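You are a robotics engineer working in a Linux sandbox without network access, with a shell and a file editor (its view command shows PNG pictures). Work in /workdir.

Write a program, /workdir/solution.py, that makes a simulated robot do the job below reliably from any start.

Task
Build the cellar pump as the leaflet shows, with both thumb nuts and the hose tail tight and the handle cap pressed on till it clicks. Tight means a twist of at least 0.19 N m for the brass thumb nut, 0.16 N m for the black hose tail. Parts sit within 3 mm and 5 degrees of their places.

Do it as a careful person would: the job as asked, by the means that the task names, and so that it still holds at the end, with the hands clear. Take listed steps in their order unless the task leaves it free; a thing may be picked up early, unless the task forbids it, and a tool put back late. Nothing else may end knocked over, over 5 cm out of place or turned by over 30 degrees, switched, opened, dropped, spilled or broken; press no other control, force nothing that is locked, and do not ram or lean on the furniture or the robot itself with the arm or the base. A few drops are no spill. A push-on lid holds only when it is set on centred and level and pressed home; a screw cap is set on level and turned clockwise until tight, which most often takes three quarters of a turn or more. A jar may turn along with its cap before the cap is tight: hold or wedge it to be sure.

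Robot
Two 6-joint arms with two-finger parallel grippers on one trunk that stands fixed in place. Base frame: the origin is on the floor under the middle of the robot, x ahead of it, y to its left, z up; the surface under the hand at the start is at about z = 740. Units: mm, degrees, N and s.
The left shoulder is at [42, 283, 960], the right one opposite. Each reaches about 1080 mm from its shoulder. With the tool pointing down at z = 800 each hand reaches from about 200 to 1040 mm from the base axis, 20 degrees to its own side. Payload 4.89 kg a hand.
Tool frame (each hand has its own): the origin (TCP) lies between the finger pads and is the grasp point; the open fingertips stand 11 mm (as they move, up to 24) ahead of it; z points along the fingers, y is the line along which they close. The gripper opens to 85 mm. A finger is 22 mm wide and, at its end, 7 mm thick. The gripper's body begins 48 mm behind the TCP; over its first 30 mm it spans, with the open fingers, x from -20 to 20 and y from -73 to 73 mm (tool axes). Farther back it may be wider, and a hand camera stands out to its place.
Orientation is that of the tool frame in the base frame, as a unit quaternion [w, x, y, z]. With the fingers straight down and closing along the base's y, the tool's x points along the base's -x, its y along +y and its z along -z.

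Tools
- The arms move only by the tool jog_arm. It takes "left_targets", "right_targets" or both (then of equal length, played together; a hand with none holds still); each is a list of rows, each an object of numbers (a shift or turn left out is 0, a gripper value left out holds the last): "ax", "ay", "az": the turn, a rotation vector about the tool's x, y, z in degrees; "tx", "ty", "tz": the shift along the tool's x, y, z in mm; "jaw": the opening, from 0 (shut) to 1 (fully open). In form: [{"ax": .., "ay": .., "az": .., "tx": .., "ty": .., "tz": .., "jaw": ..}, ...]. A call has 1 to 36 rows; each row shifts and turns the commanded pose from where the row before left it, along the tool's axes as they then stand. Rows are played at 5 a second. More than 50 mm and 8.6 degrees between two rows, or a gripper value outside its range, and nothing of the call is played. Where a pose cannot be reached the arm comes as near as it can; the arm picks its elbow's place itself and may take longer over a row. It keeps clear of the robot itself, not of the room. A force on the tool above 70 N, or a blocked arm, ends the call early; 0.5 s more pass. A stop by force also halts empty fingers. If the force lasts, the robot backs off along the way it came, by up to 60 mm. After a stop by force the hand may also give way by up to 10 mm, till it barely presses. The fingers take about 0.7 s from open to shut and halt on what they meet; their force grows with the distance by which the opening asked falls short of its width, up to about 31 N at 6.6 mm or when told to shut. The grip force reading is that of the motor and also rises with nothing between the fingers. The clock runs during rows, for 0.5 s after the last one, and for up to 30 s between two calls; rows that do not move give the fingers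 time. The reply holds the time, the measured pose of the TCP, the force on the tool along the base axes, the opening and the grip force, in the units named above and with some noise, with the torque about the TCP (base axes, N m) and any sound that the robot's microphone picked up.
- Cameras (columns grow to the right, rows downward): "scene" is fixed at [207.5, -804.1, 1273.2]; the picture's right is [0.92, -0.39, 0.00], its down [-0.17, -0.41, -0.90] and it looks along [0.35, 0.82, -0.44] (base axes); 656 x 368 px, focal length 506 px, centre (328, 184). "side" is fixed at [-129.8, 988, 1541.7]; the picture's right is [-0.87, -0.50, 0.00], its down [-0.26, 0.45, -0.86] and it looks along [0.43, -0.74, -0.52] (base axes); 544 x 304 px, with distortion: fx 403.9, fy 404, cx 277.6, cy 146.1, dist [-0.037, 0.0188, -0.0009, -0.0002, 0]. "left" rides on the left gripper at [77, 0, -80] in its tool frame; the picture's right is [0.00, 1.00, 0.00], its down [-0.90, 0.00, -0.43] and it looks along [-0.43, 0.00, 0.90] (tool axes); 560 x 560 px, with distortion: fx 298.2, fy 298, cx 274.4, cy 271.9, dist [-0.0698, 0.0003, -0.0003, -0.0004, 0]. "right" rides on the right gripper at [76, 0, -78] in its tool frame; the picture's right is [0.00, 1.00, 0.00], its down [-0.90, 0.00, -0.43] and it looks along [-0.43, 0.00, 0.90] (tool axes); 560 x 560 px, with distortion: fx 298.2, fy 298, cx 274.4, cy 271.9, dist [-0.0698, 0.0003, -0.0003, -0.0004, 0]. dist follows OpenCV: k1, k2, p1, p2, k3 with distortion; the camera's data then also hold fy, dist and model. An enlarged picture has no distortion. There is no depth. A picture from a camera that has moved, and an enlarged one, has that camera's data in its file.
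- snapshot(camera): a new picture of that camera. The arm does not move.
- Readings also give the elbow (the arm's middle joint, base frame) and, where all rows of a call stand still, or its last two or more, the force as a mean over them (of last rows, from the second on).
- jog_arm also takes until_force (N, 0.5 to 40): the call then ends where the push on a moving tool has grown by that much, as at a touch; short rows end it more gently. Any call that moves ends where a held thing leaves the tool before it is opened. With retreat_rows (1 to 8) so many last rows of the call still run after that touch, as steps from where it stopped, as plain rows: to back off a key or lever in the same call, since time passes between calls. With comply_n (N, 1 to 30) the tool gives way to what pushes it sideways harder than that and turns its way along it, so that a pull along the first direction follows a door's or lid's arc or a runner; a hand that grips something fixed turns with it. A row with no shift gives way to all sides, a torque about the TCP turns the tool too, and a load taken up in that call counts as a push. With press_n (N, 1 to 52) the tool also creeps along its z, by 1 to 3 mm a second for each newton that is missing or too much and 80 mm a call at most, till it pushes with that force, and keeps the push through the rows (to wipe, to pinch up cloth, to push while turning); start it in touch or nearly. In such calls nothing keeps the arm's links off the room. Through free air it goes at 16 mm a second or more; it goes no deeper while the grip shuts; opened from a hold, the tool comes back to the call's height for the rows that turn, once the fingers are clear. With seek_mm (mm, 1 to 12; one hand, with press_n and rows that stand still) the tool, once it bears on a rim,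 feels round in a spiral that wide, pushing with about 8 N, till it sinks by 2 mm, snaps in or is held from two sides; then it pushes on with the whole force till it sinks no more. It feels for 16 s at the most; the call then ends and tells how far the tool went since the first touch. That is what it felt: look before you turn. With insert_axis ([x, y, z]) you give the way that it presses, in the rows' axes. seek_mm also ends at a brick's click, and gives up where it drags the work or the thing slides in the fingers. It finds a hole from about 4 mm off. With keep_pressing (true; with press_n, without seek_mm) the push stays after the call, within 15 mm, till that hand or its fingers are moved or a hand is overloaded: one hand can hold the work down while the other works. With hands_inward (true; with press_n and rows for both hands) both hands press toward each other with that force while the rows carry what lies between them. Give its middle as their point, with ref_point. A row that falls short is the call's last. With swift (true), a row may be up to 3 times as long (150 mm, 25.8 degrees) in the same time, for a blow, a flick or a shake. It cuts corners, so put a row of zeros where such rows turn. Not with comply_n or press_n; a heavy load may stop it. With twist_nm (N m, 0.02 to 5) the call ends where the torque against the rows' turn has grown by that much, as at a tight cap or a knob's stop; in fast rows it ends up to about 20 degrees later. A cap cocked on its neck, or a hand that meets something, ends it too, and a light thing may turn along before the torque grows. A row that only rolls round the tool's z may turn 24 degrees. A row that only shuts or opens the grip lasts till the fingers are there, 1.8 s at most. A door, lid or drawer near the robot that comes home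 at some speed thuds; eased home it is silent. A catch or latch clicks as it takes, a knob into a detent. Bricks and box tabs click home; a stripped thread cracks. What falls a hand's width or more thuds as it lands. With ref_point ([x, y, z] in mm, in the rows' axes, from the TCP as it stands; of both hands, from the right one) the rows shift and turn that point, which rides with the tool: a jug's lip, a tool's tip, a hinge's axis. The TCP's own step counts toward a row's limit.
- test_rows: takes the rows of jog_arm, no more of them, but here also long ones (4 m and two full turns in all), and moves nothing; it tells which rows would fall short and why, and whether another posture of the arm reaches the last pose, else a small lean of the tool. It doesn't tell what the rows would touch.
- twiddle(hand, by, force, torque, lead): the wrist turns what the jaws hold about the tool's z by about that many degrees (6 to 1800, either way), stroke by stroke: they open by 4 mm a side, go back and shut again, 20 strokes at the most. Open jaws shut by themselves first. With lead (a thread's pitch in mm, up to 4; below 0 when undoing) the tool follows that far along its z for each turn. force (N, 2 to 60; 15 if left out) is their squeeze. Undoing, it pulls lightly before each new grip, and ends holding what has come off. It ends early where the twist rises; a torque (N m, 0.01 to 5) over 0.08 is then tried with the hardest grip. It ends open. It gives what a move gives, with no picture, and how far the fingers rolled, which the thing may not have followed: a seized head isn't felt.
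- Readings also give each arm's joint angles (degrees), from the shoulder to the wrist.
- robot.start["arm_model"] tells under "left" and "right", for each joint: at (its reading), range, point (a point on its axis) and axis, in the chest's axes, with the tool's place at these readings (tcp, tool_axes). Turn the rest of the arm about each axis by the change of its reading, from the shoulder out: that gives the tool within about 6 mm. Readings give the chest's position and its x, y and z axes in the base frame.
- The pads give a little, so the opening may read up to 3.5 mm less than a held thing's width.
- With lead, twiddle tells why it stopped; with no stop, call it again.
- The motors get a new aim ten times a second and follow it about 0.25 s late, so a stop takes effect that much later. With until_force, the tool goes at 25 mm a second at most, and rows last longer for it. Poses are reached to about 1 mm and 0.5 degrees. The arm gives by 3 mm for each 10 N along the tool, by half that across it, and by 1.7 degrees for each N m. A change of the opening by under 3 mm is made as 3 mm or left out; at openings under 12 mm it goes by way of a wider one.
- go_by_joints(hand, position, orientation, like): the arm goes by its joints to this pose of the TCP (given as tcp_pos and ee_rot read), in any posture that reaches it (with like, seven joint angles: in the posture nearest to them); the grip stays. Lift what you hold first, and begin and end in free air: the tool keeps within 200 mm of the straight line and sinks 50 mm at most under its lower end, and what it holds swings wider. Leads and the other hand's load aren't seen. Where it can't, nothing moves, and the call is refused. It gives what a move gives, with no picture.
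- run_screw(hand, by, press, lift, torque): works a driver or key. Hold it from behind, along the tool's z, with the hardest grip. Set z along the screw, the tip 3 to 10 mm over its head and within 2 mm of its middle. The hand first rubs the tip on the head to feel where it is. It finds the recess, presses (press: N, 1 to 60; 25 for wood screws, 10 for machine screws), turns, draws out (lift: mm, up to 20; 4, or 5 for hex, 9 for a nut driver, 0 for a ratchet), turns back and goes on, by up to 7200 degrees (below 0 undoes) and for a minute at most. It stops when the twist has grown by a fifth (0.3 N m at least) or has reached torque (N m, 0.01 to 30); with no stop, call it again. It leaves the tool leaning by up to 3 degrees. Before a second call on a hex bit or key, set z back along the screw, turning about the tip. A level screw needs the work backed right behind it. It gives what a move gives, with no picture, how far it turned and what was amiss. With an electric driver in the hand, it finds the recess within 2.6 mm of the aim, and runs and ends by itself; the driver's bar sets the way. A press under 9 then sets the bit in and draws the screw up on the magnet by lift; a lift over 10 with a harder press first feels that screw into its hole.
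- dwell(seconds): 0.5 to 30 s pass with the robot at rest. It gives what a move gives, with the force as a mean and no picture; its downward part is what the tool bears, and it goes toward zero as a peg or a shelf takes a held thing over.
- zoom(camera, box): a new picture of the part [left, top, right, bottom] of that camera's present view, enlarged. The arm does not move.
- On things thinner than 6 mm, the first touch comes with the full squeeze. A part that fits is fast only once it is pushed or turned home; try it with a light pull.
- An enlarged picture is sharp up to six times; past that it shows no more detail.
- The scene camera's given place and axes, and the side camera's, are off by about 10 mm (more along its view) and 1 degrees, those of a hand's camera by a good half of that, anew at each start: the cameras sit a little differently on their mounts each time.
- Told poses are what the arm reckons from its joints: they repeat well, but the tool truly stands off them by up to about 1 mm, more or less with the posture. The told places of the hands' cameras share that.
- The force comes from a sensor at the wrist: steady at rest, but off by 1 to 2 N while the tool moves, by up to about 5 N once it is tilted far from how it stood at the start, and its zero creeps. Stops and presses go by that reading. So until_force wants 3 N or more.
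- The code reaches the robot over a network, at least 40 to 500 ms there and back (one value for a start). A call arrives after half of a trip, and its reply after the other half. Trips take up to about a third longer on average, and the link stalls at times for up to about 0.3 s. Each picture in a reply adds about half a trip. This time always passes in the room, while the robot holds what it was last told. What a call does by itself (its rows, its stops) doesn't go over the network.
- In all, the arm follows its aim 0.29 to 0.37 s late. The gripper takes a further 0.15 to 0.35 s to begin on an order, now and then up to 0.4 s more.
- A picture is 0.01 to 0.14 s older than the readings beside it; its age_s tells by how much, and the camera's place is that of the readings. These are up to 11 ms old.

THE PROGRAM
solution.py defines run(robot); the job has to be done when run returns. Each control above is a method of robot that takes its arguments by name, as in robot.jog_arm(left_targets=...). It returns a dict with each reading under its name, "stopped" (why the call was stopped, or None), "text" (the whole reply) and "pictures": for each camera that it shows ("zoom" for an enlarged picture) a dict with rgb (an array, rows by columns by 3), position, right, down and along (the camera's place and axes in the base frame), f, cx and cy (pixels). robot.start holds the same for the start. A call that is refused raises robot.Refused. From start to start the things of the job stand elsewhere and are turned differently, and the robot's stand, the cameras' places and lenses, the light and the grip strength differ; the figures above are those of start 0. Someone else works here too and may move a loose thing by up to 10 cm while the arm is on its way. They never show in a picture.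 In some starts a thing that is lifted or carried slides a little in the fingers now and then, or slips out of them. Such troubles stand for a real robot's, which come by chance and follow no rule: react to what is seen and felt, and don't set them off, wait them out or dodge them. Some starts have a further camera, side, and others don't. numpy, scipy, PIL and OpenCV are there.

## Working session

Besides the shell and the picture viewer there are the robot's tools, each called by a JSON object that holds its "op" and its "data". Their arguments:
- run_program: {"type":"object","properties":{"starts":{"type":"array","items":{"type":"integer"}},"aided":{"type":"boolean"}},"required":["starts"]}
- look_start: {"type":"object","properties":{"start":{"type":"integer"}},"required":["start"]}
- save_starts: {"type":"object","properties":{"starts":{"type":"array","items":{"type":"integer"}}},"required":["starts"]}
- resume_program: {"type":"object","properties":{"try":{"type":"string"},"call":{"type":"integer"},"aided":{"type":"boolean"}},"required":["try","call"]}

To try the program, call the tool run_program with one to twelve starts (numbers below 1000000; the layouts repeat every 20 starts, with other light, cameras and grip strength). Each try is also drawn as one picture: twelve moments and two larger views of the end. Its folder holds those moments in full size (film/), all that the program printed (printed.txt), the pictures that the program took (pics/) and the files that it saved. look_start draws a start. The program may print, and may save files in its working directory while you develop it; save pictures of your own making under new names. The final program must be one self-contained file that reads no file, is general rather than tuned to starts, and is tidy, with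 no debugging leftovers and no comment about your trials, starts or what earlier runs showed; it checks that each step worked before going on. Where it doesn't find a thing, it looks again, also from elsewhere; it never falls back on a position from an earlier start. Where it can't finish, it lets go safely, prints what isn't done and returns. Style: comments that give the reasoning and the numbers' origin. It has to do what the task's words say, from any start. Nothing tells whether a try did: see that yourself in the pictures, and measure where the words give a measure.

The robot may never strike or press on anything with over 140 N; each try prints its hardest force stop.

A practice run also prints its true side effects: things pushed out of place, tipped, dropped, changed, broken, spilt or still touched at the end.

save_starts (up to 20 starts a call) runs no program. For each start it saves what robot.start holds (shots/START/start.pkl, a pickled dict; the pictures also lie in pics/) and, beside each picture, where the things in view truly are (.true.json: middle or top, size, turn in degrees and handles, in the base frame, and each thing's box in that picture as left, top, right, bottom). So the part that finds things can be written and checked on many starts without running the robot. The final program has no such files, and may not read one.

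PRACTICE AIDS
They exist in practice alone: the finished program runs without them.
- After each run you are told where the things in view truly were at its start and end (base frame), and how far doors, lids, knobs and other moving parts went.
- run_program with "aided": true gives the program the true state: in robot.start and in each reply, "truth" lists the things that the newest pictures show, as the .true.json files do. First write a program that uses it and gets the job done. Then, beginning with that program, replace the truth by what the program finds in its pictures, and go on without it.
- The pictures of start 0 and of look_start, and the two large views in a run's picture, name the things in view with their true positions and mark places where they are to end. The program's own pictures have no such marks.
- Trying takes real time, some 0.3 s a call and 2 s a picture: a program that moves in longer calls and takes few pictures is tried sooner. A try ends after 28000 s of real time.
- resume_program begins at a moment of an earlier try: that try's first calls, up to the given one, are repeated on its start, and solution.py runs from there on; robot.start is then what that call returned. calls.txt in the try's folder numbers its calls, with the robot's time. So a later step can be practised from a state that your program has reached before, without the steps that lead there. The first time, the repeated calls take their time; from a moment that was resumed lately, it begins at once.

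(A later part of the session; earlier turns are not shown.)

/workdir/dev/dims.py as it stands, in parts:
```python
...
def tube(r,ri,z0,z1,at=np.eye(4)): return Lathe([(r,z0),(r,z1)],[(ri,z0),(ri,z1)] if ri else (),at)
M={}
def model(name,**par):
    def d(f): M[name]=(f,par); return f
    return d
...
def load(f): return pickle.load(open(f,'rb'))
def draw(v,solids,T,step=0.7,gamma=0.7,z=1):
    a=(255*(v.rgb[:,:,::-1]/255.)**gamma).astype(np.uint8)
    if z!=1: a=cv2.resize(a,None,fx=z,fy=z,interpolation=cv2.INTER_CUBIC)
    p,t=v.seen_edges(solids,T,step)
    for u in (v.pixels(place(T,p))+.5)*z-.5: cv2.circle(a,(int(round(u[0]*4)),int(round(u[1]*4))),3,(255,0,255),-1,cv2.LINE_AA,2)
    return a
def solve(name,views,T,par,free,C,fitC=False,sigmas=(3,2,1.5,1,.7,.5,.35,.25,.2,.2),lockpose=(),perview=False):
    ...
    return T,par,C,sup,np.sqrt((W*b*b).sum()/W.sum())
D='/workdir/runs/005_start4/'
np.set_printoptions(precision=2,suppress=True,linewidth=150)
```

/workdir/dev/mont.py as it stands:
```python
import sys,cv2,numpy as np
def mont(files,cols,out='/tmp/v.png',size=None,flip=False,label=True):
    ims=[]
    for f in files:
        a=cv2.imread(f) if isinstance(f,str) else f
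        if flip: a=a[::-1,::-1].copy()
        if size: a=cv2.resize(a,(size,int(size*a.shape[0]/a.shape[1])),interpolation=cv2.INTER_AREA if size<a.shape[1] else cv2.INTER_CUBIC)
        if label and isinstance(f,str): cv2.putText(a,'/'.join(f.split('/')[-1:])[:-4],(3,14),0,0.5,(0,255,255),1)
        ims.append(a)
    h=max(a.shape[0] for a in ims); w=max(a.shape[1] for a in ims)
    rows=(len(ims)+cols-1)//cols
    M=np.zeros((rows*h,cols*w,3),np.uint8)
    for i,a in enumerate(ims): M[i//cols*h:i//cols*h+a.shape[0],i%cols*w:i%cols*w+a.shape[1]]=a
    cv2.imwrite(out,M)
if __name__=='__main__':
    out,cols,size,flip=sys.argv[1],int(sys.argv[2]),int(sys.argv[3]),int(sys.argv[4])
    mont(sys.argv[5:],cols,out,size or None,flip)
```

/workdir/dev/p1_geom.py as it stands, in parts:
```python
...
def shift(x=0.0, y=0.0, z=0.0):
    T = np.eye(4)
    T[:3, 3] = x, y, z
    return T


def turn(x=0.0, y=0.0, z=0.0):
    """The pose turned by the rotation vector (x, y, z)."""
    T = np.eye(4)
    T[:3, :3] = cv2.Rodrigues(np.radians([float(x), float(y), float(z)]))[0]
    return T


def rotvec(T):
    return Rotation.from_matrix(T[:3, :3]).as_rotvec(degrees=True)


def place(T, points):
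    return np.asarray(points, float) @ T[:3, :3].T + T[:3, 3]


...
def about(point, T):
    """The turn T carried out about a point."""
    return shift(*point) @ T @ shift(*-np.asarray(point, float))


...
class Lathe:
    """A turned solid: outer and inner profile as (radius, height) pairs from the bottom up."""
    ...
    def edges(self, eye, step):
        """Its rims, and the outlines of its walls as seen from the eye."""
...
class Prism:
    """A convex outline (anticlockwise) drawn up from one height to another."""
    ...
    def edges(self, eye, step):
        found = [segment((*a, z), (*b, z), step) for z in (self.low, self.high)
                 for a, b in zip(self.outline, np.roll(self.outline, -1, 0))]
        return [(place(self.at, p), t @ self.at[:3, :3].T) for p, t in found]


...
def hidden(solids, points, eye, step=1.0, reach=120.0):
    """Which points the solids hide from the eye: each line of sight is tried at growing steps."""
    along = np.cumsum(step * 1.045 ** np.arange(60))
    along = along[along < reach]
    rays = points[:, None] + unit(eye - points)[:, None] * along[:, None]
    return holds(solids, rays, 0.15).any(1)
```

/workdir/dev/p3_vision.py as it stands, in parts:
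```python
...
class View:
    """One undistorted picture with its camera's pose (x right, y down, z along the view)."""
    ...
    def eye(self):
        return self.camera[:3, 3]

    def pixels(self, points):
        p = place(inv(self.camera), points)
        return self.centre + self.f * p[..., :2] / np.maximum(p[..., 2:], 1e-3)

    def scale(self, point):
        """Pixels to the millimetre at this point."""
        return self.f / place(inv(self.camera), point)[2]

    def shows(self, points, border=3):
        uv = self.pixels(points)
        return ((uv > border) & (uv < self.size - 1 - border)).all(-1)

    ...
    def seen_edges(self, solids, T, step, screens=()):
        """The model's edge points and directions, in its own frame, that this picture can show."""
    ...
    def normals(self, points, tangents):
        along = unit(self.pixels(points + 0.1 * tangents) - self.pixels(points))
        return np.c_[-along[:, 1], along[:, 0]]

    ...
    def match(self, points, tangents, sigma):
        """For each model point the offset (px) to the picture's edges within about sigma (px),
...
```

```bash
cd /workdir && sed -i "s#005_start4#006_start4#" dev/dims.py && cat >> dev/dims.py <<'EOF'
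def solve2(name,groups,Ts,par,free,C,sigmas=(1.5,1,.7,.5,.35,.25,.2,.15,.15),prior=(1.5,0.3)):
    """each group of views (same camera pose) has its own part pose, tied softly to the mean"""
    f=M[name][0]; par=dict(par); nf=len(free); n=len(groups); Ts=list(Ts); T0=[T.copy() for T in Ts]
    for sg in sigmas:
      for rep in range(2):
        H=np.zeros((6*n+nf,)*2); B=np.zeros(6*n+nf); sol=f(**par); sup=[];e2=0;sw=0
        for i,(grp,T) in enumerate(zip(groups,Ts)):
          for v in grp:
            v.camera=v.told@C; eye=place(inv(T),v.eye); sc=v.scale(T[:3,3]); step=1.0 if sc<5 else 0.5
            p,t=edges(sol,eye,step); keep=v.shows(place(T,p)); keep[keep]=~hidden(sol,p[keep],eye,0.6)
            P=place(T,p[keep]); off,w,g=v.match(P,t[keep]@T[:3,:3].T,max(sg*sc,0.8))
            J=np.zeros((len(P),6*n+nf)); J[:,6*i:6*i+6]=np.c_[g,np.cross(P-T[:3,3],g)*np.pi/180]
            for j,k in enumerate(free):
                for e in (1e-5,-1e-5):
                    p2,_=edges(f(**{**par,k:par[k]+e}),eye,step)
                    if len(p2)==len(p): break
                J[:,6*n+j]=(((p2-p)[keep]/e@T[:3,:3].T)*g).sum(1)
            H+=J.T@(J*w[:,None])/sc**2; B+=J.T@(w*off)/sc**2; sup.append(round(float(w.mean()),2)); e2+=(w*off*off).sum()/sc**2; sw+=w.sum()
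          lam=np.r_[[0.3/prior[0]**2]*3,[0.3/prior[1]**2]*3]
          H[6*i:6*i+6,6*i:6*i+6]+=np.diag(lam); B[6*i:6*i+6]+=lam*np.r_[T0[i][:3,3]-T[:3,3],rotvec(T0[i]@inv(T))]
        H[6*n:,6*n:]+=np.eye(nf)*0.5
        d=np.linalg.solve(H,B)
        for i in range(n): Ts[i]=shift(*d[6*i:6*i+3])@about(Ts[i][:3,3],turn(*d[6*i+3:6*i+6]))@Ts[i]
        for k,x in zip(free,d[6*n:]): par[k]+=x
    return Ts,par,sup,np.sqrt(e2/sw)
@model('foot',a=82,b=49.3,c=31,d=21,h=9.5,hp=10,rb=9,hb=30,S=66,rs=3,H=78,rd=24.4,hd=13,rd2=23.5,ru=7,hu=34,ri=4.5,ri2=3.3)
def _(a,b,c,d,h,hp,rb,hb,S,rs,H,rd,rd2,hd,ru,hu,ri,ri2):
    return [Prism([(a,-d),(a,d),(c,b),(-c,b),(-a,d),(-a,-d),(-c,-b),(c,-b)],0,h),Lathe([(rd,hp),(rd,hd-1),(rd2,hd)]),Lathe([(ru,hd),(ru,hu)],[(ri2,hd),(ri2,hu-1.5),(ri,hu)])]+[x for s in(-S,S) for x in (tube(rb,0,hp,hb,shift(s)),Lathe([(rs,hb),(rs,H-1),(rs-.8,H)],at=shift(s)))]
def rnd(par): return {k:round(float(x),2) for k,x in par.items()}
EOF
cat > /tmp/t1.py <<'EOF'
exec(open('/workdir/dev/dims.py').read())
out=load('/workdir/dev/cal5.pkl')
for side in('right','left'):
    C=out[side][0]
    G=[[View(load(D+f'foot_{side}_{i}.pkl'))]+([View(load(D+f'fz_{side}_{i}{j}.pkl')) for j in range(3)] if i in(0,2,5) else []) for i in range(8)]
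    vs=[g[0] for g in G]
    T=shift(660,5,752)@turn(z=-90); par=M['foot'][1]
    T,par,C,sup,rms=solve('foot',vs,T,par,[],C,True,(2,1.5,1.5,1,.7,.5),lockpose=(3,4))
    print(side,T[:3,3],rotvec(T),'C',C[:3,3],rotvec(C),sup,rms)
    Ts,par,sup,rms=solve2('foot',G,[T]*8,par,[k for k in par if k not in('S','H')],C,(1,.7,.5,.35,.25,.2))
    print(rnd(par),sup,rms)
    for i,t in enumerate(Ts): print(place(t,[0,0,34]),rotvec(t@inv(T)),load(D+f'foot_{side}_{i}.pkl')['q'])
    out[side]=(C,T,par)
    if side=='right': mont([draw(G[i][j],M['foot'][0](**par),Ts[i],.7)[60:500] for i,j in((2,1),(2,2),(5,1),(5,2))],2)
pickle.dump(out,open('/workdir/dev/cal6.pkl','wb'))
EOF
python3 /tmp/t1.py
```

```text
right [660.65   4.05 753.25] [ -0.  -0. -90.] C [-0.54  3.94  5.63] [-0.32 -0.09 -0.37] [0.6, 0.64, 0.59, 0.62, 0.61, 0.54, 0.54, 0.62] 0.3007155439963894
{'a': 82.75, 'b': 49.25, 'c': 30.57, 'd': 21.28, 'h': 8.95, 'hp': 9.82, 'rb': 8.97, 'hb': 29.31, 'S': 66.0, 'rs': 2.95, 'H': 78.0, 'rd': 24.39, 'hd': 11.85, 'rd2': 24.22, 'ru': 7.03, 'hu': 33.75, 'ri': 4.54, 'ri2': 3.0} [0.71, 0.85, 0.73, 0.66, 0.67, 0.56, 0.69, 0.73, 0.76, 0.57, 0.72, 0.54, 0.62, 0.66, 0.72, 0.57, 0.74] 0.1467115984204341
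[660.42   4.11 788.04] [-0.14 -0.13  0.02] [22.6, 46.1, 0.0, 57.3, 103.4, 90.2, 22.4]
[660.57   3.68 788.45] [-0.11 -0.12 -0.03] [22.4, 44.1, 0.0, 43.2, 87.2, 89.7, 22.7]
[660.62   4.07 787.63] [-0.05 -0.44 -0.06] [31.8, 26.7, 0.0, 100.1, 157.3, 107.6, 26.9]
[660.7    4.11 786.9 ] [-0.09  0.    0.03] [13.3, 24.6, 0.0, 101.2, 147.1, 61.2, -51.1]
[660.8    4.44 788.48] [-0.14  0.04 -0.01] [30.0, 43.3, 0.0, 62.2, 105.6, 90.1, -60.2]
[660.99   4.34 787.11] [ 0.15 -0.35  0.13] [30.0, 25.1, 0.0, 134.6, 221.2, 98.7, 4.7]
[660.83   4.21 788.47] [-0.13 -0.39 -0.02] [35.5, 37.0, 0.0, 73.2, 113.1, 120.2, 85.2]
[660.41   3.96 787.85] [-0.24 -0.05 -0.03] [19.0, 31.6, 0.0, 82.2, 113.8, 89.9, 108.7]
left [660.07   5.87 751.69] [  0.     0.   -90.02] C [ 0.26  0.78 -7.38] [0.13 0.08 0.04] [0.66, 0.69, 0.63, 0.68, 0.6, 0.63, 0.64, 0.66] 0.2651681717866405
{'a': 82.69, 'b': 49.34, 'c': 30.5, 'd': 21.22, 'h': 9.14, 'hp': 9.86, 'rb': 8.98, 'hb': 29.42, 'S': 66.0, 'rs': 2.96, 'H': 78.0, 'rd': 24.38, 'hd': 11.94, 'rd2': 24.23, 'ru': 7.01, 'hu': 33.82, 'ri': 4.58, 'ri2': 3.08} [0.75, 0.89, 0.67, 0.7, 0.69, 0.64, 0.71, 0.76, 0.77, 0.62, 0.72, 0.61, 0.65, 0.7, 0.67, 0.62, 0.75] 0.1475198234841805
[660.01   5.76 786.2 ] [-0.03 -0.1   0.01] [21.8, 45.3, 0.0, 59.2, 104.2, 90.2, 21.6]
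[660.05   5.79 786.24] [ 0.02  0.01 -0.06] [21.9, 43.1, 0.0, 44.9, 87.9, 90.2, 22.2]
[660.01   6.07 785.85] [ 0.   -0.22 -0.02] [30.9, 26.1, 0.0, 101.7, 159.1, 107.0, 26.3]
[660.11   5.65 785.48] [ 0.04  0.07 -0.1 ] [12.4, 23.9, 0.0, 101.6, 145.8, 61.3, -52.3]
[660.14   5.47 786.83] [ 0.13  0.06 -0.04] [29.4, 42.4, 0.0, 64.0, 106.6, 90.0, -60.6]
[660.27   5.97 785.74] [-0.05 -0.18 -0.14] [28.3, 24.3, 0.0, 135.9, 221.7, 97.0, 3.8]
[660.16   5.8  786.12] [ 0.12 -0.25  0.04] [34.7, 36.1, 0.0, 75.0, 114.2, 119.7, 84.0]
[660.03   5.72 786.32] [ 0.03 -0.16  0.  ] [18.3, 31.1, 0.0, 82.9, 113.7, 90.1, 108.6]
```

View /tmp/v.png

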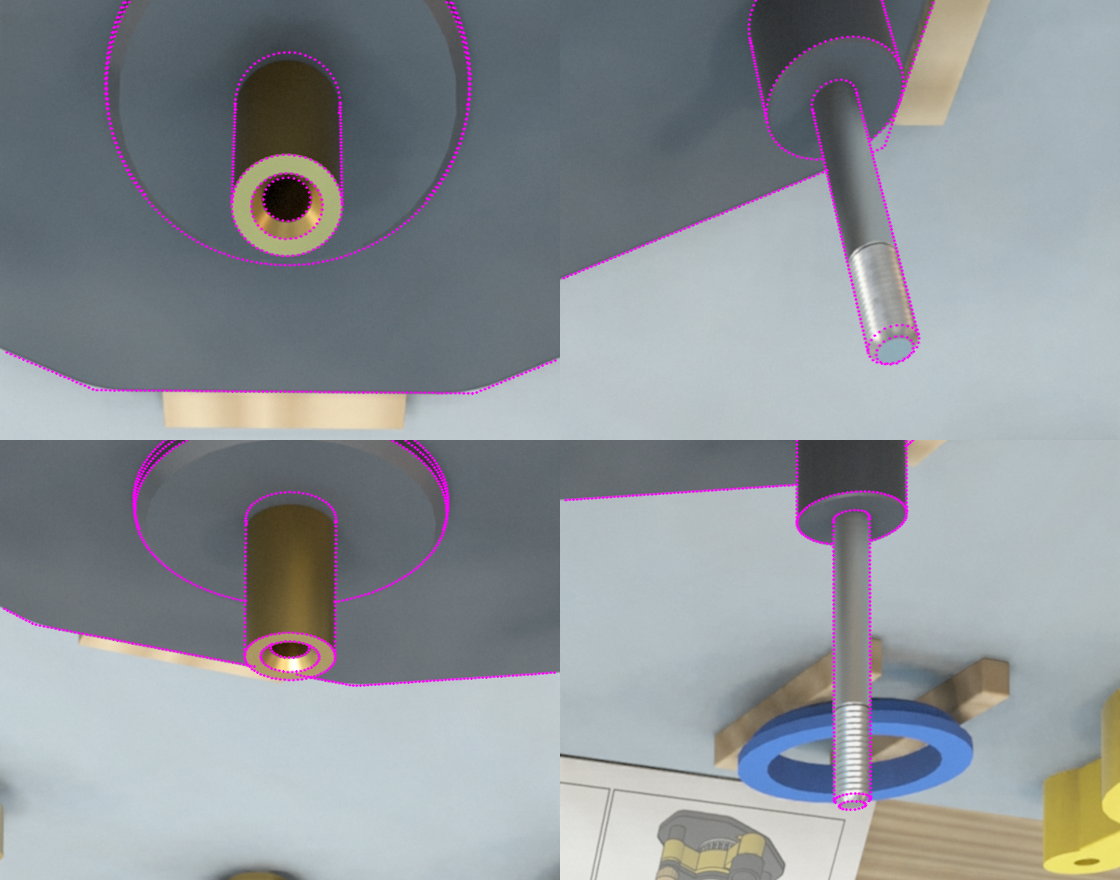

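```bash
cd /workdir && cat > /tmp/t2.py <<'EOF'
exec(open('/workdir/dev/dims.py').read())
from scipy.optimize import least_squares
out=load('/workdir/dev/cal6.pkl')
M['foot'][1].update(a=82.7,b=49.3,c=30.5,d=21.2,h=9.1,hp=10,hb=29.4,rd=24.4,hd=14,rd2=22.4,hu=34,ri=4.55,ri2=3.15)
def foot(a,b,c,d,h,hp,rb,hb,S,rs,H,rd,rd2,hd,ru,hu,ri,ri2):
    return [Prism([(a,-d),(a,d),(c,b),(-c,b),(-a,d),(-a,-d),(-c,-b),(c,-b)],0,h),Lathe([(rd,hp),(rd,hd-2),(rd2,hd)]),Lathe([(ru,hd),(ru,hu)],[(ri2,hd),(ri2,hu-1.5),(ri,hu)])]+[x for s in(-S,S) for x in (tube(rb,0,hp,hb,shift(s)),Lathe([(rs,hb),(rs,H-1),(rs-.8,H)],at=shift(s)))]
M['foot']=(foot,M['foot'][1])
for side in('right','left'):
    C,T,_=out[side]
    G=[[View(load(D+f'foot_{side}_{i}.pkl'))]+([View(load(D+f'fz_{side}_{i}{j}.pkl')) for j in range(3)] if i in(0,2,5) else []) for i in range(8)]
    par=M['foot'][1]
    Ts,par,sup,rms=solve2('foot',G,[T]*8,par,[k for k in par if k not in('S','H')],C,(1,.7,.5,.35,.25,.2,.2),prior=(10,3))
    print(rnd(par),rms)
    rel=[inv(g[0].camera)@t for g,t in zip(G,Ts)]
    def res(x,pr=False):
        c=C@shift(*x[:3])@turn(*x[3:6]); t=shift(*x[6:9])@T@turn(*x[9:12]); r=[]
        for g,m in zip(G,rel):
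            e=g[0].told@c@m; r.append(np.r_[place(e,[0,0,25])-place(t,[0,0,25]),rotvec(e@inv(t))*3])
        if pr: print(np.array(r)/[1,1,1,3,3,3]); return c,t
        return np.ravel(r)
    x=least_squares(res,np.zeros(12)).x; C,T=res(x,True); print('C',C[:3,3],rotvec(C),'T',T[:3,3],rotvec(T)); out[side]=(C,T,par)
pickle.dump(out,open('/workdir/dev/cal7.pkl','wb'))
EOF
python3 /tmp/t2.py
cat > /tmp/t3.py <<'EOF'
exec(open('/workdir/dev/dims.py').read())
out=load('/workdir/dev/cal7.pkl')
P0={'str':(548,177,0),'cas':(None,None,-178),'shaft':(595,-145,0),'imp':(674,-124,0),'seal':(793,155,0),'mot':(830,-314,-111),'pop':(549,-205,0),'nut':(800,-27,0),'cap':(831,-141,95),'tail':None}
ims=[];res={}
for n in sys.argv[1:]:
    side='left' if n in('str','cas','seal') else 'right'; C=out[side][0]
    vs=[View(load(D+f'{n}_{i}.pkl'),C) for i in range(4)]
    if n=='tail': T=shift(638,-232,769)@turn(z=-172)@turn(y=104)@shift(0,0,-29.5); T=shift(638,-232,769)@turn(z=180)@turn(y=104)@shift(0,0,-29.5)
    elif n=='cas': T=shift(754,271,752)@turn(z=-178)@shift(0,25.5)
    else: T=shift(*P0[n][:2],761 if n=='seal' else 752)@turn(z=P0[n][2])
    par=M[n][1]
    T,par,_,sup,rms=solve(n,vs,T,par,[],C,False,(4,3,2,1.5,1.5,1) if n in('tail','cas') else (1.5,1),lockpose=() if n=='tail' else (3,4))
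    fix={'shaft':['h0','H'],'cas':['S','H'],'mot':['S','H']}.get(n,['H'] if n!='cap' else [])
    Ts,par,sup,rms=solve2(n,[[v] for v in vs],[T]*4,par,[k for k in par if k not in fix],C,(1.5,1.2,1,.7,.5,.35,.25,.2,.15),prior=(.3,.1))
    print(n,T[:3,3],rnd(par),sup,round(rms,3)); res[n]=(Ts,par)
    ims+=[draw(vs[i],M[n][0](**par),Ts[i],7/vs[i].scale(T[:3,3])) for i in(1,3)]
mont(ims,4,size=380)
EOF
python3 /tmp/t3.py str shaft imp seal nut pop
```

```text
{'a': 82.74, 'b': 49.23, 'c': 30.64, 'd': 21.28, 'h': 8.94, 'hp': 9.68, 'rb': 8.96, 'hb': 29.31, 'S': 66.0, 'rs': 2.96, 'H': 78.0, 'rd': 24.24, 'hd': 13.79, 'rd2': 22.42, 'ru': 7.04, 'hu': 33.75, 'ri': 4.53, 'ri2': 3.0} 0.14203675324058485
[[-0.11  0.02  0.09  0.01  0.11  0.05]
 [-0.16 -0.44  1.03  0.03  0.09 -0.01]
 [ 0.08 -0.01 -0.23 -0.04 -0.21 -0.09]
 [-0.08  0.19 -1.16 -0.02 -0.01  0.02]
 [-0.12  0.43  0.52 -0.09  0.15  0.02]
 [ 0.33  0.29 -0.78  0.07 -0.19  0.02]
 [ 0.28 -0.01  0.63  0.03 -0.06 -0.01]
 [-0.21 -0.48 -0.1   0.01  0.12 -0.  ]]
C [-0.3   4.48  5.94] [-0.22  0.   -0.62] T [660.83   4.13 753.94] [ -0.03  -0.25 -89.76]
{'a': 82.68, 'b': 49.38, 'c': 30.41, 'd': 21.26, 'h': 9.13, 'hp': 9.73, 'rb': 8.97, 'hb': 29.4, 'S': 66.0, 'rs': 2.97, 'H': 78.0, 'rd': 24.24, 'hd': 13.85, 'rd2': 22.41, 'ru': 7.02, 'hu': 33.81, 'ri': 4.57, 'ri2': 3.07} 0.14178212054381456
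[[-0.03 -0.13  0.   -0.04  0.04  0.01]
 [-0.03  0.12  0.84 -0.02  0.12 -0.05]
 [ 0.01  0.24 -0.28  0.03 -0.1   0.04]
 [-0.15 -0.26 -0.71  0.01  0.04 -0.03]
 [-0.21 -0.42  0.57  0.03  0.06 -0.05]
 [ 0.22  0.18 -0.32 -0.05 -0.1  -0.03]
 [ 0.2   0.16 -0.16  0.1  -0.07  0.11]
 [-0.02  0.11  0.06 -0.07  0.02 -0.  ]]
C [-0.27  0.94 -7.24] [0.14 0.13 0.16] T [660.24   5.79 752.21] [  0.15   0.01 -90.09]
str [547.97 177.63 751.28] {'r': 28.94, 'ri': 26.07, 'H': 20.0} [0.71, 0.67, 0.64, 0.58] 0.073
shaft [ 594.56 -145.58  753.05] {'r': 3.04, 'H': 66.0, 'h0': 26.0, 'c': 0.01} [0.95, 0.67, 0.46, 0.31] 0.073
imp [ 672.55 -123.78  751.92] {'R': 23.38, 'h': 2.45, 'r': 9.85, 'H': 43.0, 'ri': 3.36} [0.52, 0.52, 0.57, 0.6] 0.084
seal [792.53 155.36 760.34] {'R': 29.34, 'r': 24.83, 'h': 4.96, 'H': 8.0, 'ri': 21.81} [0.86, 0.85, 0.89, 0.82] 0.063
nut [800.74 -27.99 752.5 ] {'R': 12.78, 'r': 10.82, 'h': 5.04, 'H': 16.0, 'ri': 3.28} [0.63, 0.56, 0.62, 0.48] 0.106
pop [ 547.44 -203.12  752.8 ] {'r0': 5.85, 'h0': 11.84, 'R': 10.46, 'h1': 15.4, 'r': 4.89, 'H': 29.0} [0.6, 0.6, 0.65, 0.56] 0.075
```

View /tmp/v.png

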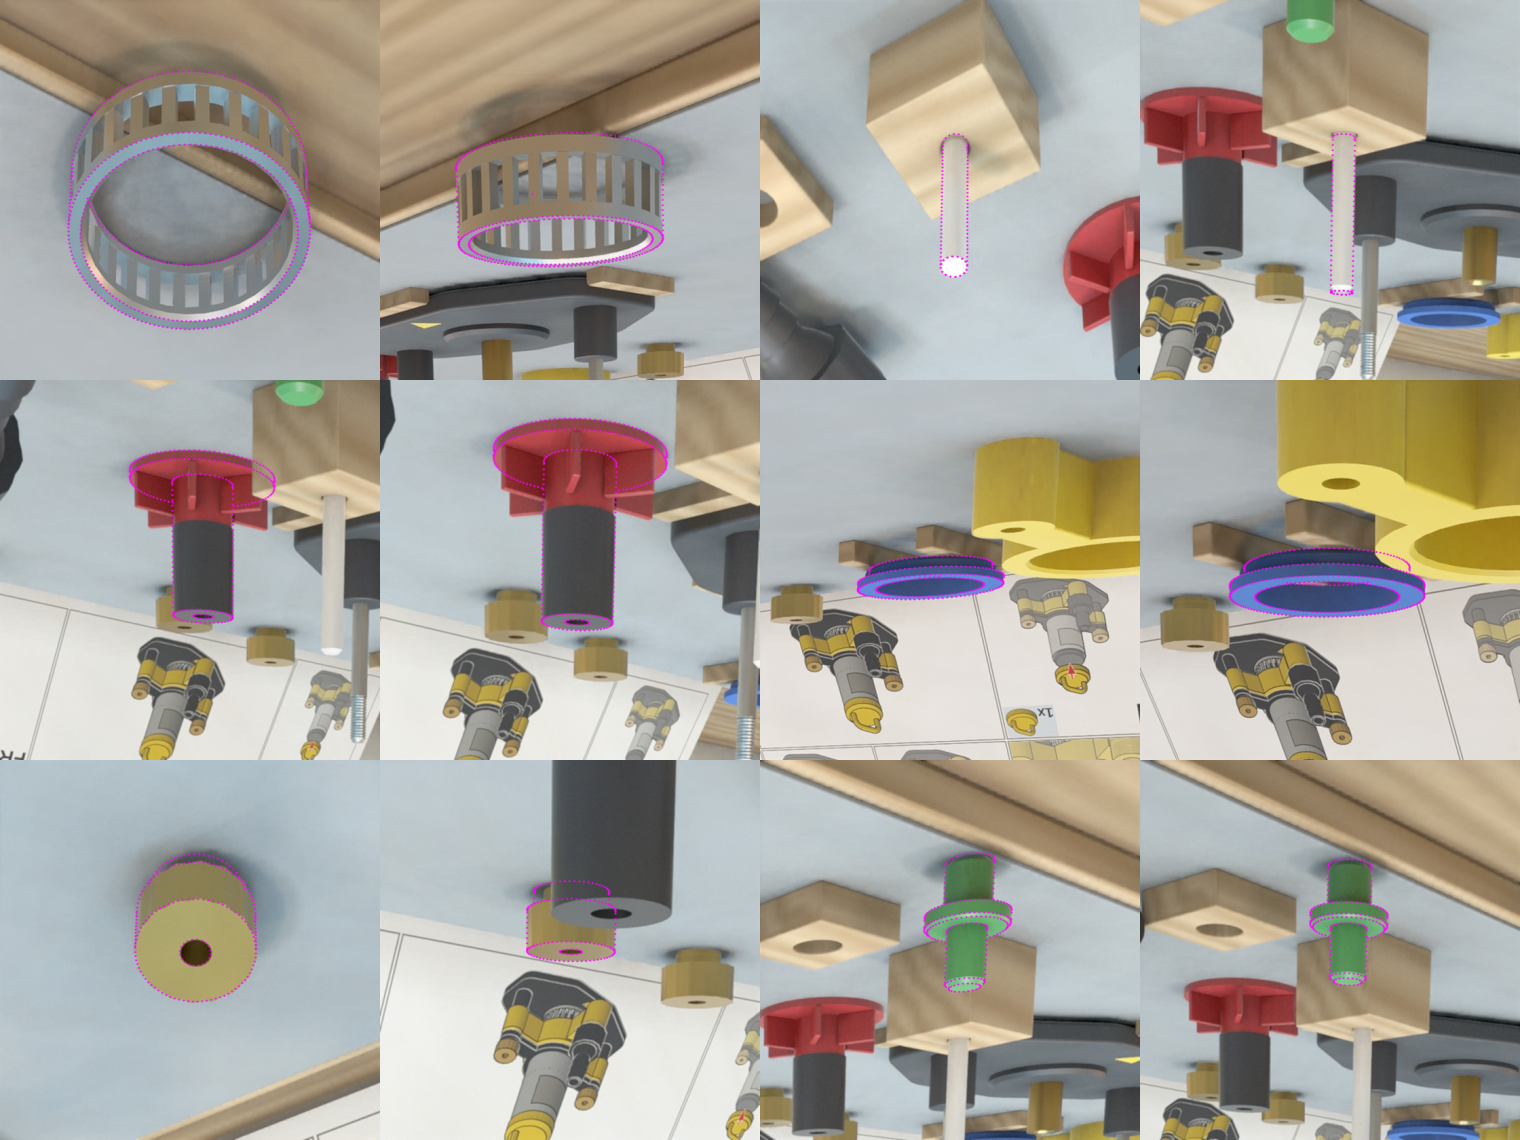

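```bash
cd /workdir && cat > /tmp/t4.py <<'EOF'
src=open('/tmp/t2.py').read().split("for side in")[0]; exec(src)
out=load('/workdir/dev/cal7.pkl')
for side in('right','left'):
    C,T,par=out[side]; sol=foot(**par)
    vs=[View(load(D+f'foot_{side}_{i}.pkl'),C) for i in range(8)]
    Ts,_,sup,rms=solve2('foot',[[v] for v in vs],[T]*8,par,[],C,(1,.7,.5,.35,.25,.2,.2),prior=(10,3))
    obs=[]
    for v,t in zip(vs,Ts):
        p,tn=v.seen_edges(sol,t,1.5); P=place(t,p); Tn=tn@t[:3,:3].T
        off,w,g=v.match(P,Tn,0.9); n=v.normals(P,Tn); obs.append((p,v.pixels(P)+n*off[:,None],n,np.sqrt(w)/v.scale(t[:3,3])))
    for mode in ([0,0,0,0],[1,0,0,0],[1,1,1,0],[1,1,1,1]):
        def res(x):
            c=C@shift(*x[:3])@turn(*x[3:6]); t=shift(*x[6:9])@T@turn(*x[9:12]); r=[]; k=x[12:16]*mode
            for v,(p,uv,n,w) in zip(vs,obs):
                q=place(inv(v.told@c)@t,p); xy=q[:,:2]/q[:,2:]
                xy=xy*(1+k[0]/100+k[3]/100*(xy*xy).sum(1,keepdims=True))+k[1:3]/298
                r.append(((v.centre+v.f*xy-uv)*n).sum(1)*w)
            return np.r_[np.concatenate(r),x[12:]*1e-3]
        s=least_squares(res,np.zeros(16)); x=s.x; c=C@shift(*x[:3])@turn(*x[3:6])
        print(side,mode,round(np.sqrt(2*s.cost/sum((o[3]**2*v.scale(T[:3,3])**2).sum() for o,v in zip(obs,vs))),3),c[:3,3],rotvec(c),T[:3,3]+x[6:9],rotvec(T@turn(*x[9:12])),x[12:])
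EOF
python3 /tmp/t4.py; python3 -c "
import pickle
for s in (0,1,2,3,4,5,6,7):
    d=pickle.load(open(f'/workdir/shots/{s}/start.pkl','rb'))
    print(s,[(p['f'],p['fy'],p['cx'],p['cy'],p['dist'][0],(p['position']-d[k+'_tcp_pos']).round(1)) for k,p in d['pictures'].items() if k in('left','right')])
"; python3 /tmp/t3.py cap tail mot cas
```

```text
right [0, 0, 0, 0] 0.322 [-0.77  3.7   5.74] [-0.36  0.21 -0.84] [660.74   3.98 753.63] [ -0.01  -0.4  -89.47] [0. 0. 0. 0.]
right [1, 0, 0, 0] 0.321 [-0.78  3.95  5.32] [-0.28  0.21 -0.83] [660.74   3.98 753.63] [ -0.02  -0.38 -89.49] [0.3 0.  0.  0. ]
right [1, 1, 1, 0] 0.319 [-0.77  4.17  4.9 ] [-0.35  0.11 -0.87] [660.74   3.97 753.63] [ -0.02  -0.38 -89.47] [ 0.4  -0.62  0.59  0.  ]
right [1, 1, 1, 1] 0.319 [-0.77  4.06  5.17] [-0.66  0.11 -0.88] [660.74   3.98 753.64] [ -0.01  -0.39 -89.46] [ 0.16 -0.69  2.06 -0.45]
left [0, 0, 0, 0] 0.243 [ 0.2   0.57 -7.25] [ 0.1   0.12 -0.02] [660.12   5.82 751.99] [  0.03  -0.11 -89.95] [0. 0. 0. 0.]
left [1, 0, 0, 0] 0.24 [ 0.21  0.96 -7.89] [ 0.2   0.13 -0.04] [660.13   5.82 751.99] [  0.    -0.1  -89.93] [0.43 0.   0.   0.  ]
left [1, 1, 1, 0] 0.24 [ 0.21  0.99 -7.95] [ 0.19  0.1  -0.05] [660.13   5.81 751.99] [  0.    -0.09 -89.93] [ 0.44 -0.17  0.07  0.  ]
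left [1, 1, 1, 1] 0.24 [ 0.21  0.99 -7.96] [ 0.21  0.1  -0.05] [660.13   5.81 751.99] [  0.    -0.09 -89.93] [ 0.45 -0.17  0.01  0.02]
0 [(298.2, 298.0, 274.4, 271.9, np.float64(-0.0698), array([-76.5,   0.2,  78.8])), (298.2, 298.0, 274.4, 271.9, np.float64(-0.0698), array([-77. ,  -0.1,  79.5]))]
1 [(298.2, 298.0, 274.4, 271.9, np.float64(-0.0698), array([-77.2,   0.3,  80.1])), (298.2, 298.0, 274.4, 271.9, np.float64(-0.0698), array([-77.3,  -0.1,  79.8]))]
2 [(298.2, 298.0, 274.4, 271.9, np.float64(-0.0698), array([-77.1,  -0.2,  80.3])), (298.2, 298.0, 274.4, 271.9, np.float64(-0.0698), array([-76.5,   0. ,  79.6]))]
3 [(298.2, 298.0, 274.4, 271.9, np.float64(-0.0698), array([-77.3,  -0.1,  80.3])), (298.2, 298.0, 274.4, 271.9, np.float64(-0.0698), array([-76.7,  -0.2,  79.5]))]
4 [(298.2, 298.0, 274.4, 271.9, np.float64(-0.0698), array([-76.5,   0.4,  80.4])), (298.2, 298.0, 274.4, 271.9, np.float64(-0.0698), array([-76.9,   0. ,  79.7]))]
5 [(298.2, 298.0, 274.4, 271.9, np.float64(-0.0698), array([-77.4,  -0.1,  80.3])), (298.2, 298.0, 274.4, 271.9, np.float64(-0.0698), array([-76.8,   0.2,  79.6]))]
6 [(298.2, 298.0, 274.4, 271.9, np.float64(-0.0698), array([-76.9,   0.3,  80.4])), (298.2, 298.0, 274.4, 271.9, np.float64(-0.0698), array([-76.1,   0.2,  77.8]))]
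7 [(298.2, 298.0, 274.4, 271.9, np.float64(-0.0698), array([-77.2,   0.3,  80.4])), (298.2, 298.0, 274.4, 271.9, np.float64(-0.0698), array([-77. ,   0. ,  79.5]))]
cap [ 831.54 -141.96  750.23] {'R': 29.14, 'h': 11.03, 'r': 24.13, 'H': 15.98, 'a': 19.01, 'rt': 4.04, 't': 38.07, 'b': 12.67, 'u': 32.36} [0.76, 0.58, 0.61, 0.59] 0.096
tail [ 666.16 -229.25  777.58] {'R': 19.22, 'h': 21.18, 'r1': 14.94, 'r2': 9.56, 'h2': 30.34, 'rb': 10.81, 'hb': 34.03, 'rt': 9.39, 'H': 59.0, 'ri': 18.24, 'ro': 7.15} [0.31, 0.29, 0.27, 0.23] 0.129
mot [ 829.76 -314.58  751.74] {'R': 33.83, 'h': 5.89, 'r': 27.76, 'h1': 79.41, 'r2': 24.75, 'H': 88.0, 'S': 66.0, 're': 11.98, 'ri': 3.75, 'w': 8.75} [0.57, 0.47, 0.5, 0.49] 0.177
cas [754.96 248.41 747.7 ] {'R': 36.04, 'h': 25.72, 'ri': 26.89, 'hf': 4.86, 'rf': 10.95, 'S': 66.0, 're': 12.03, 'rh': 3.54, 'w': 8.9, 'Y': 68.08, 'ro': 15.02, 'H': 44.0, 'rp': 6.54, 'wb': 11.97, 'hb': 21.99} [0.74, 0.55, 0.44, 0.42] 0.178
```

View /tmp/v.png

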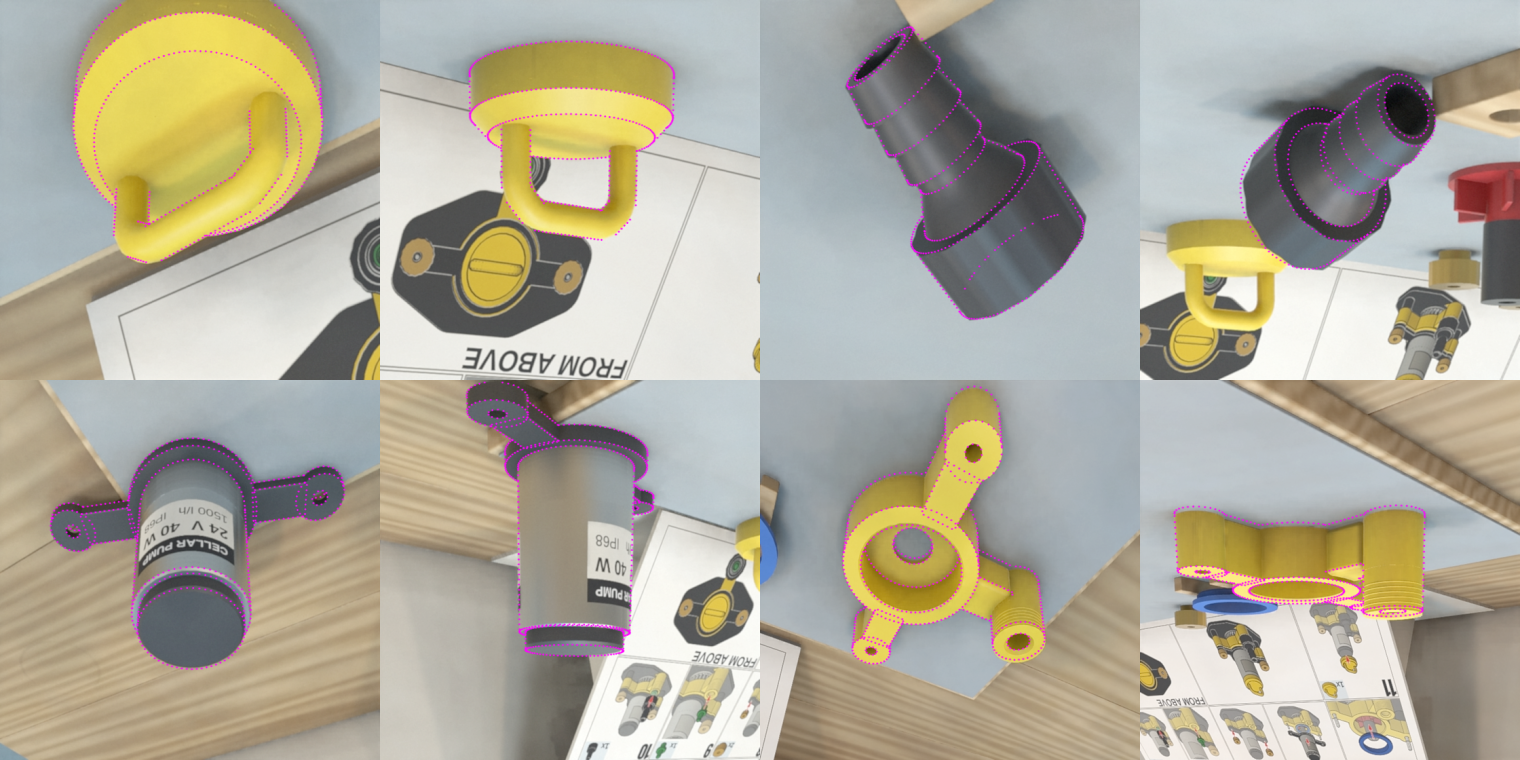

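```bash
cd /workdir
cat > /tmp/t5.py <<'EOF'
exec(open('/workdir/dev/dims.py').read())
out=load('/workdir/dev/cal7.pkl'); C=out['right'][0]
D5='/workdir/runs/005_start4/'
def tipz(g): return np.sqrt(57.15**2-(g/2-5.2)**2)-32.5
ims=[]
for g in (85,60,34,10):
    pic=load(D5+f'own_{g}.pkl'); v=View(pic,C); T=shift(*pic['tcp']); T[:3,:3]=pic['R']; gap=pic['gap']
    @model('pad',w=11,y0=gap/2,y1=gap/2+7,z1=tipz(gap),z0=tipz(gap)-37.5,c=3)
    def _(w,y0,y1,z0,z1,c):
        o=[(-w,z0),(w,z0),(w,z1-c),(w-c,z1),(c-w,z1),(-w,z1-c)]
        return [Prism(o,a,b,turn(x=90)) for a,b in((y0,y1),(-y1,-y0))]
    par=M['pad'][1]
    T2,par,_,sup,rms=solve('pad',[v],T,par,['y0','y1','z1'],C,False,(1.5,1.2,1,.7,.5,.35,.25,.2),lockpose=(3,4,5,2))
    print(g,(inv(T)@T2)[:3,3],rnd(par),'half gap',gap/2,'tip',round(tipz(gap),2),sup,rms)
    ims.append(draw(v,M['pad'][0](**par),T2,1.5,0.5)[100:400])
mont(ims,2)
EOF
python3 /tmp/t5.py
```

```text
85 [-2.25  0.43 -0.  ] {'w': 11.0, 'y0': 43.83, 'y1': 50.87, 'z1': 13.23, 'z0': -26.79, 'c': 3.0} half gap 42.6 tip 10.71 [0.56] 0.09342352954485458
60 [-0.    0.37 -0.  ] {'w': 11.0, 'y0': 30.1, 'y1': 36.56, 'z1': 18.55, 'z0': -18.58, 'c': 3.0} half gap 30.15 tip 18.92 [0.67] 0.07932764240666802
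34 [ 3.16  0.33 -0.  ] {'w': 11.0, 'y0': 16.39, 'y1': 22.36, 'z1': 18.18, 'z0': -14.07, 'c': 3.0} half gap 16.95 tip 23.43 [0.52] 0.12141926054792714
10 [1.4  0.28 0.  ] {'w': 11.0, 'y0': 5.01, 'y1': 11.44, 'z1': 17.71, 'z0': -12.85, 'c': 3.0} half gap 4.95 tip 24.65 [0.61] 0.09413853365707346
```

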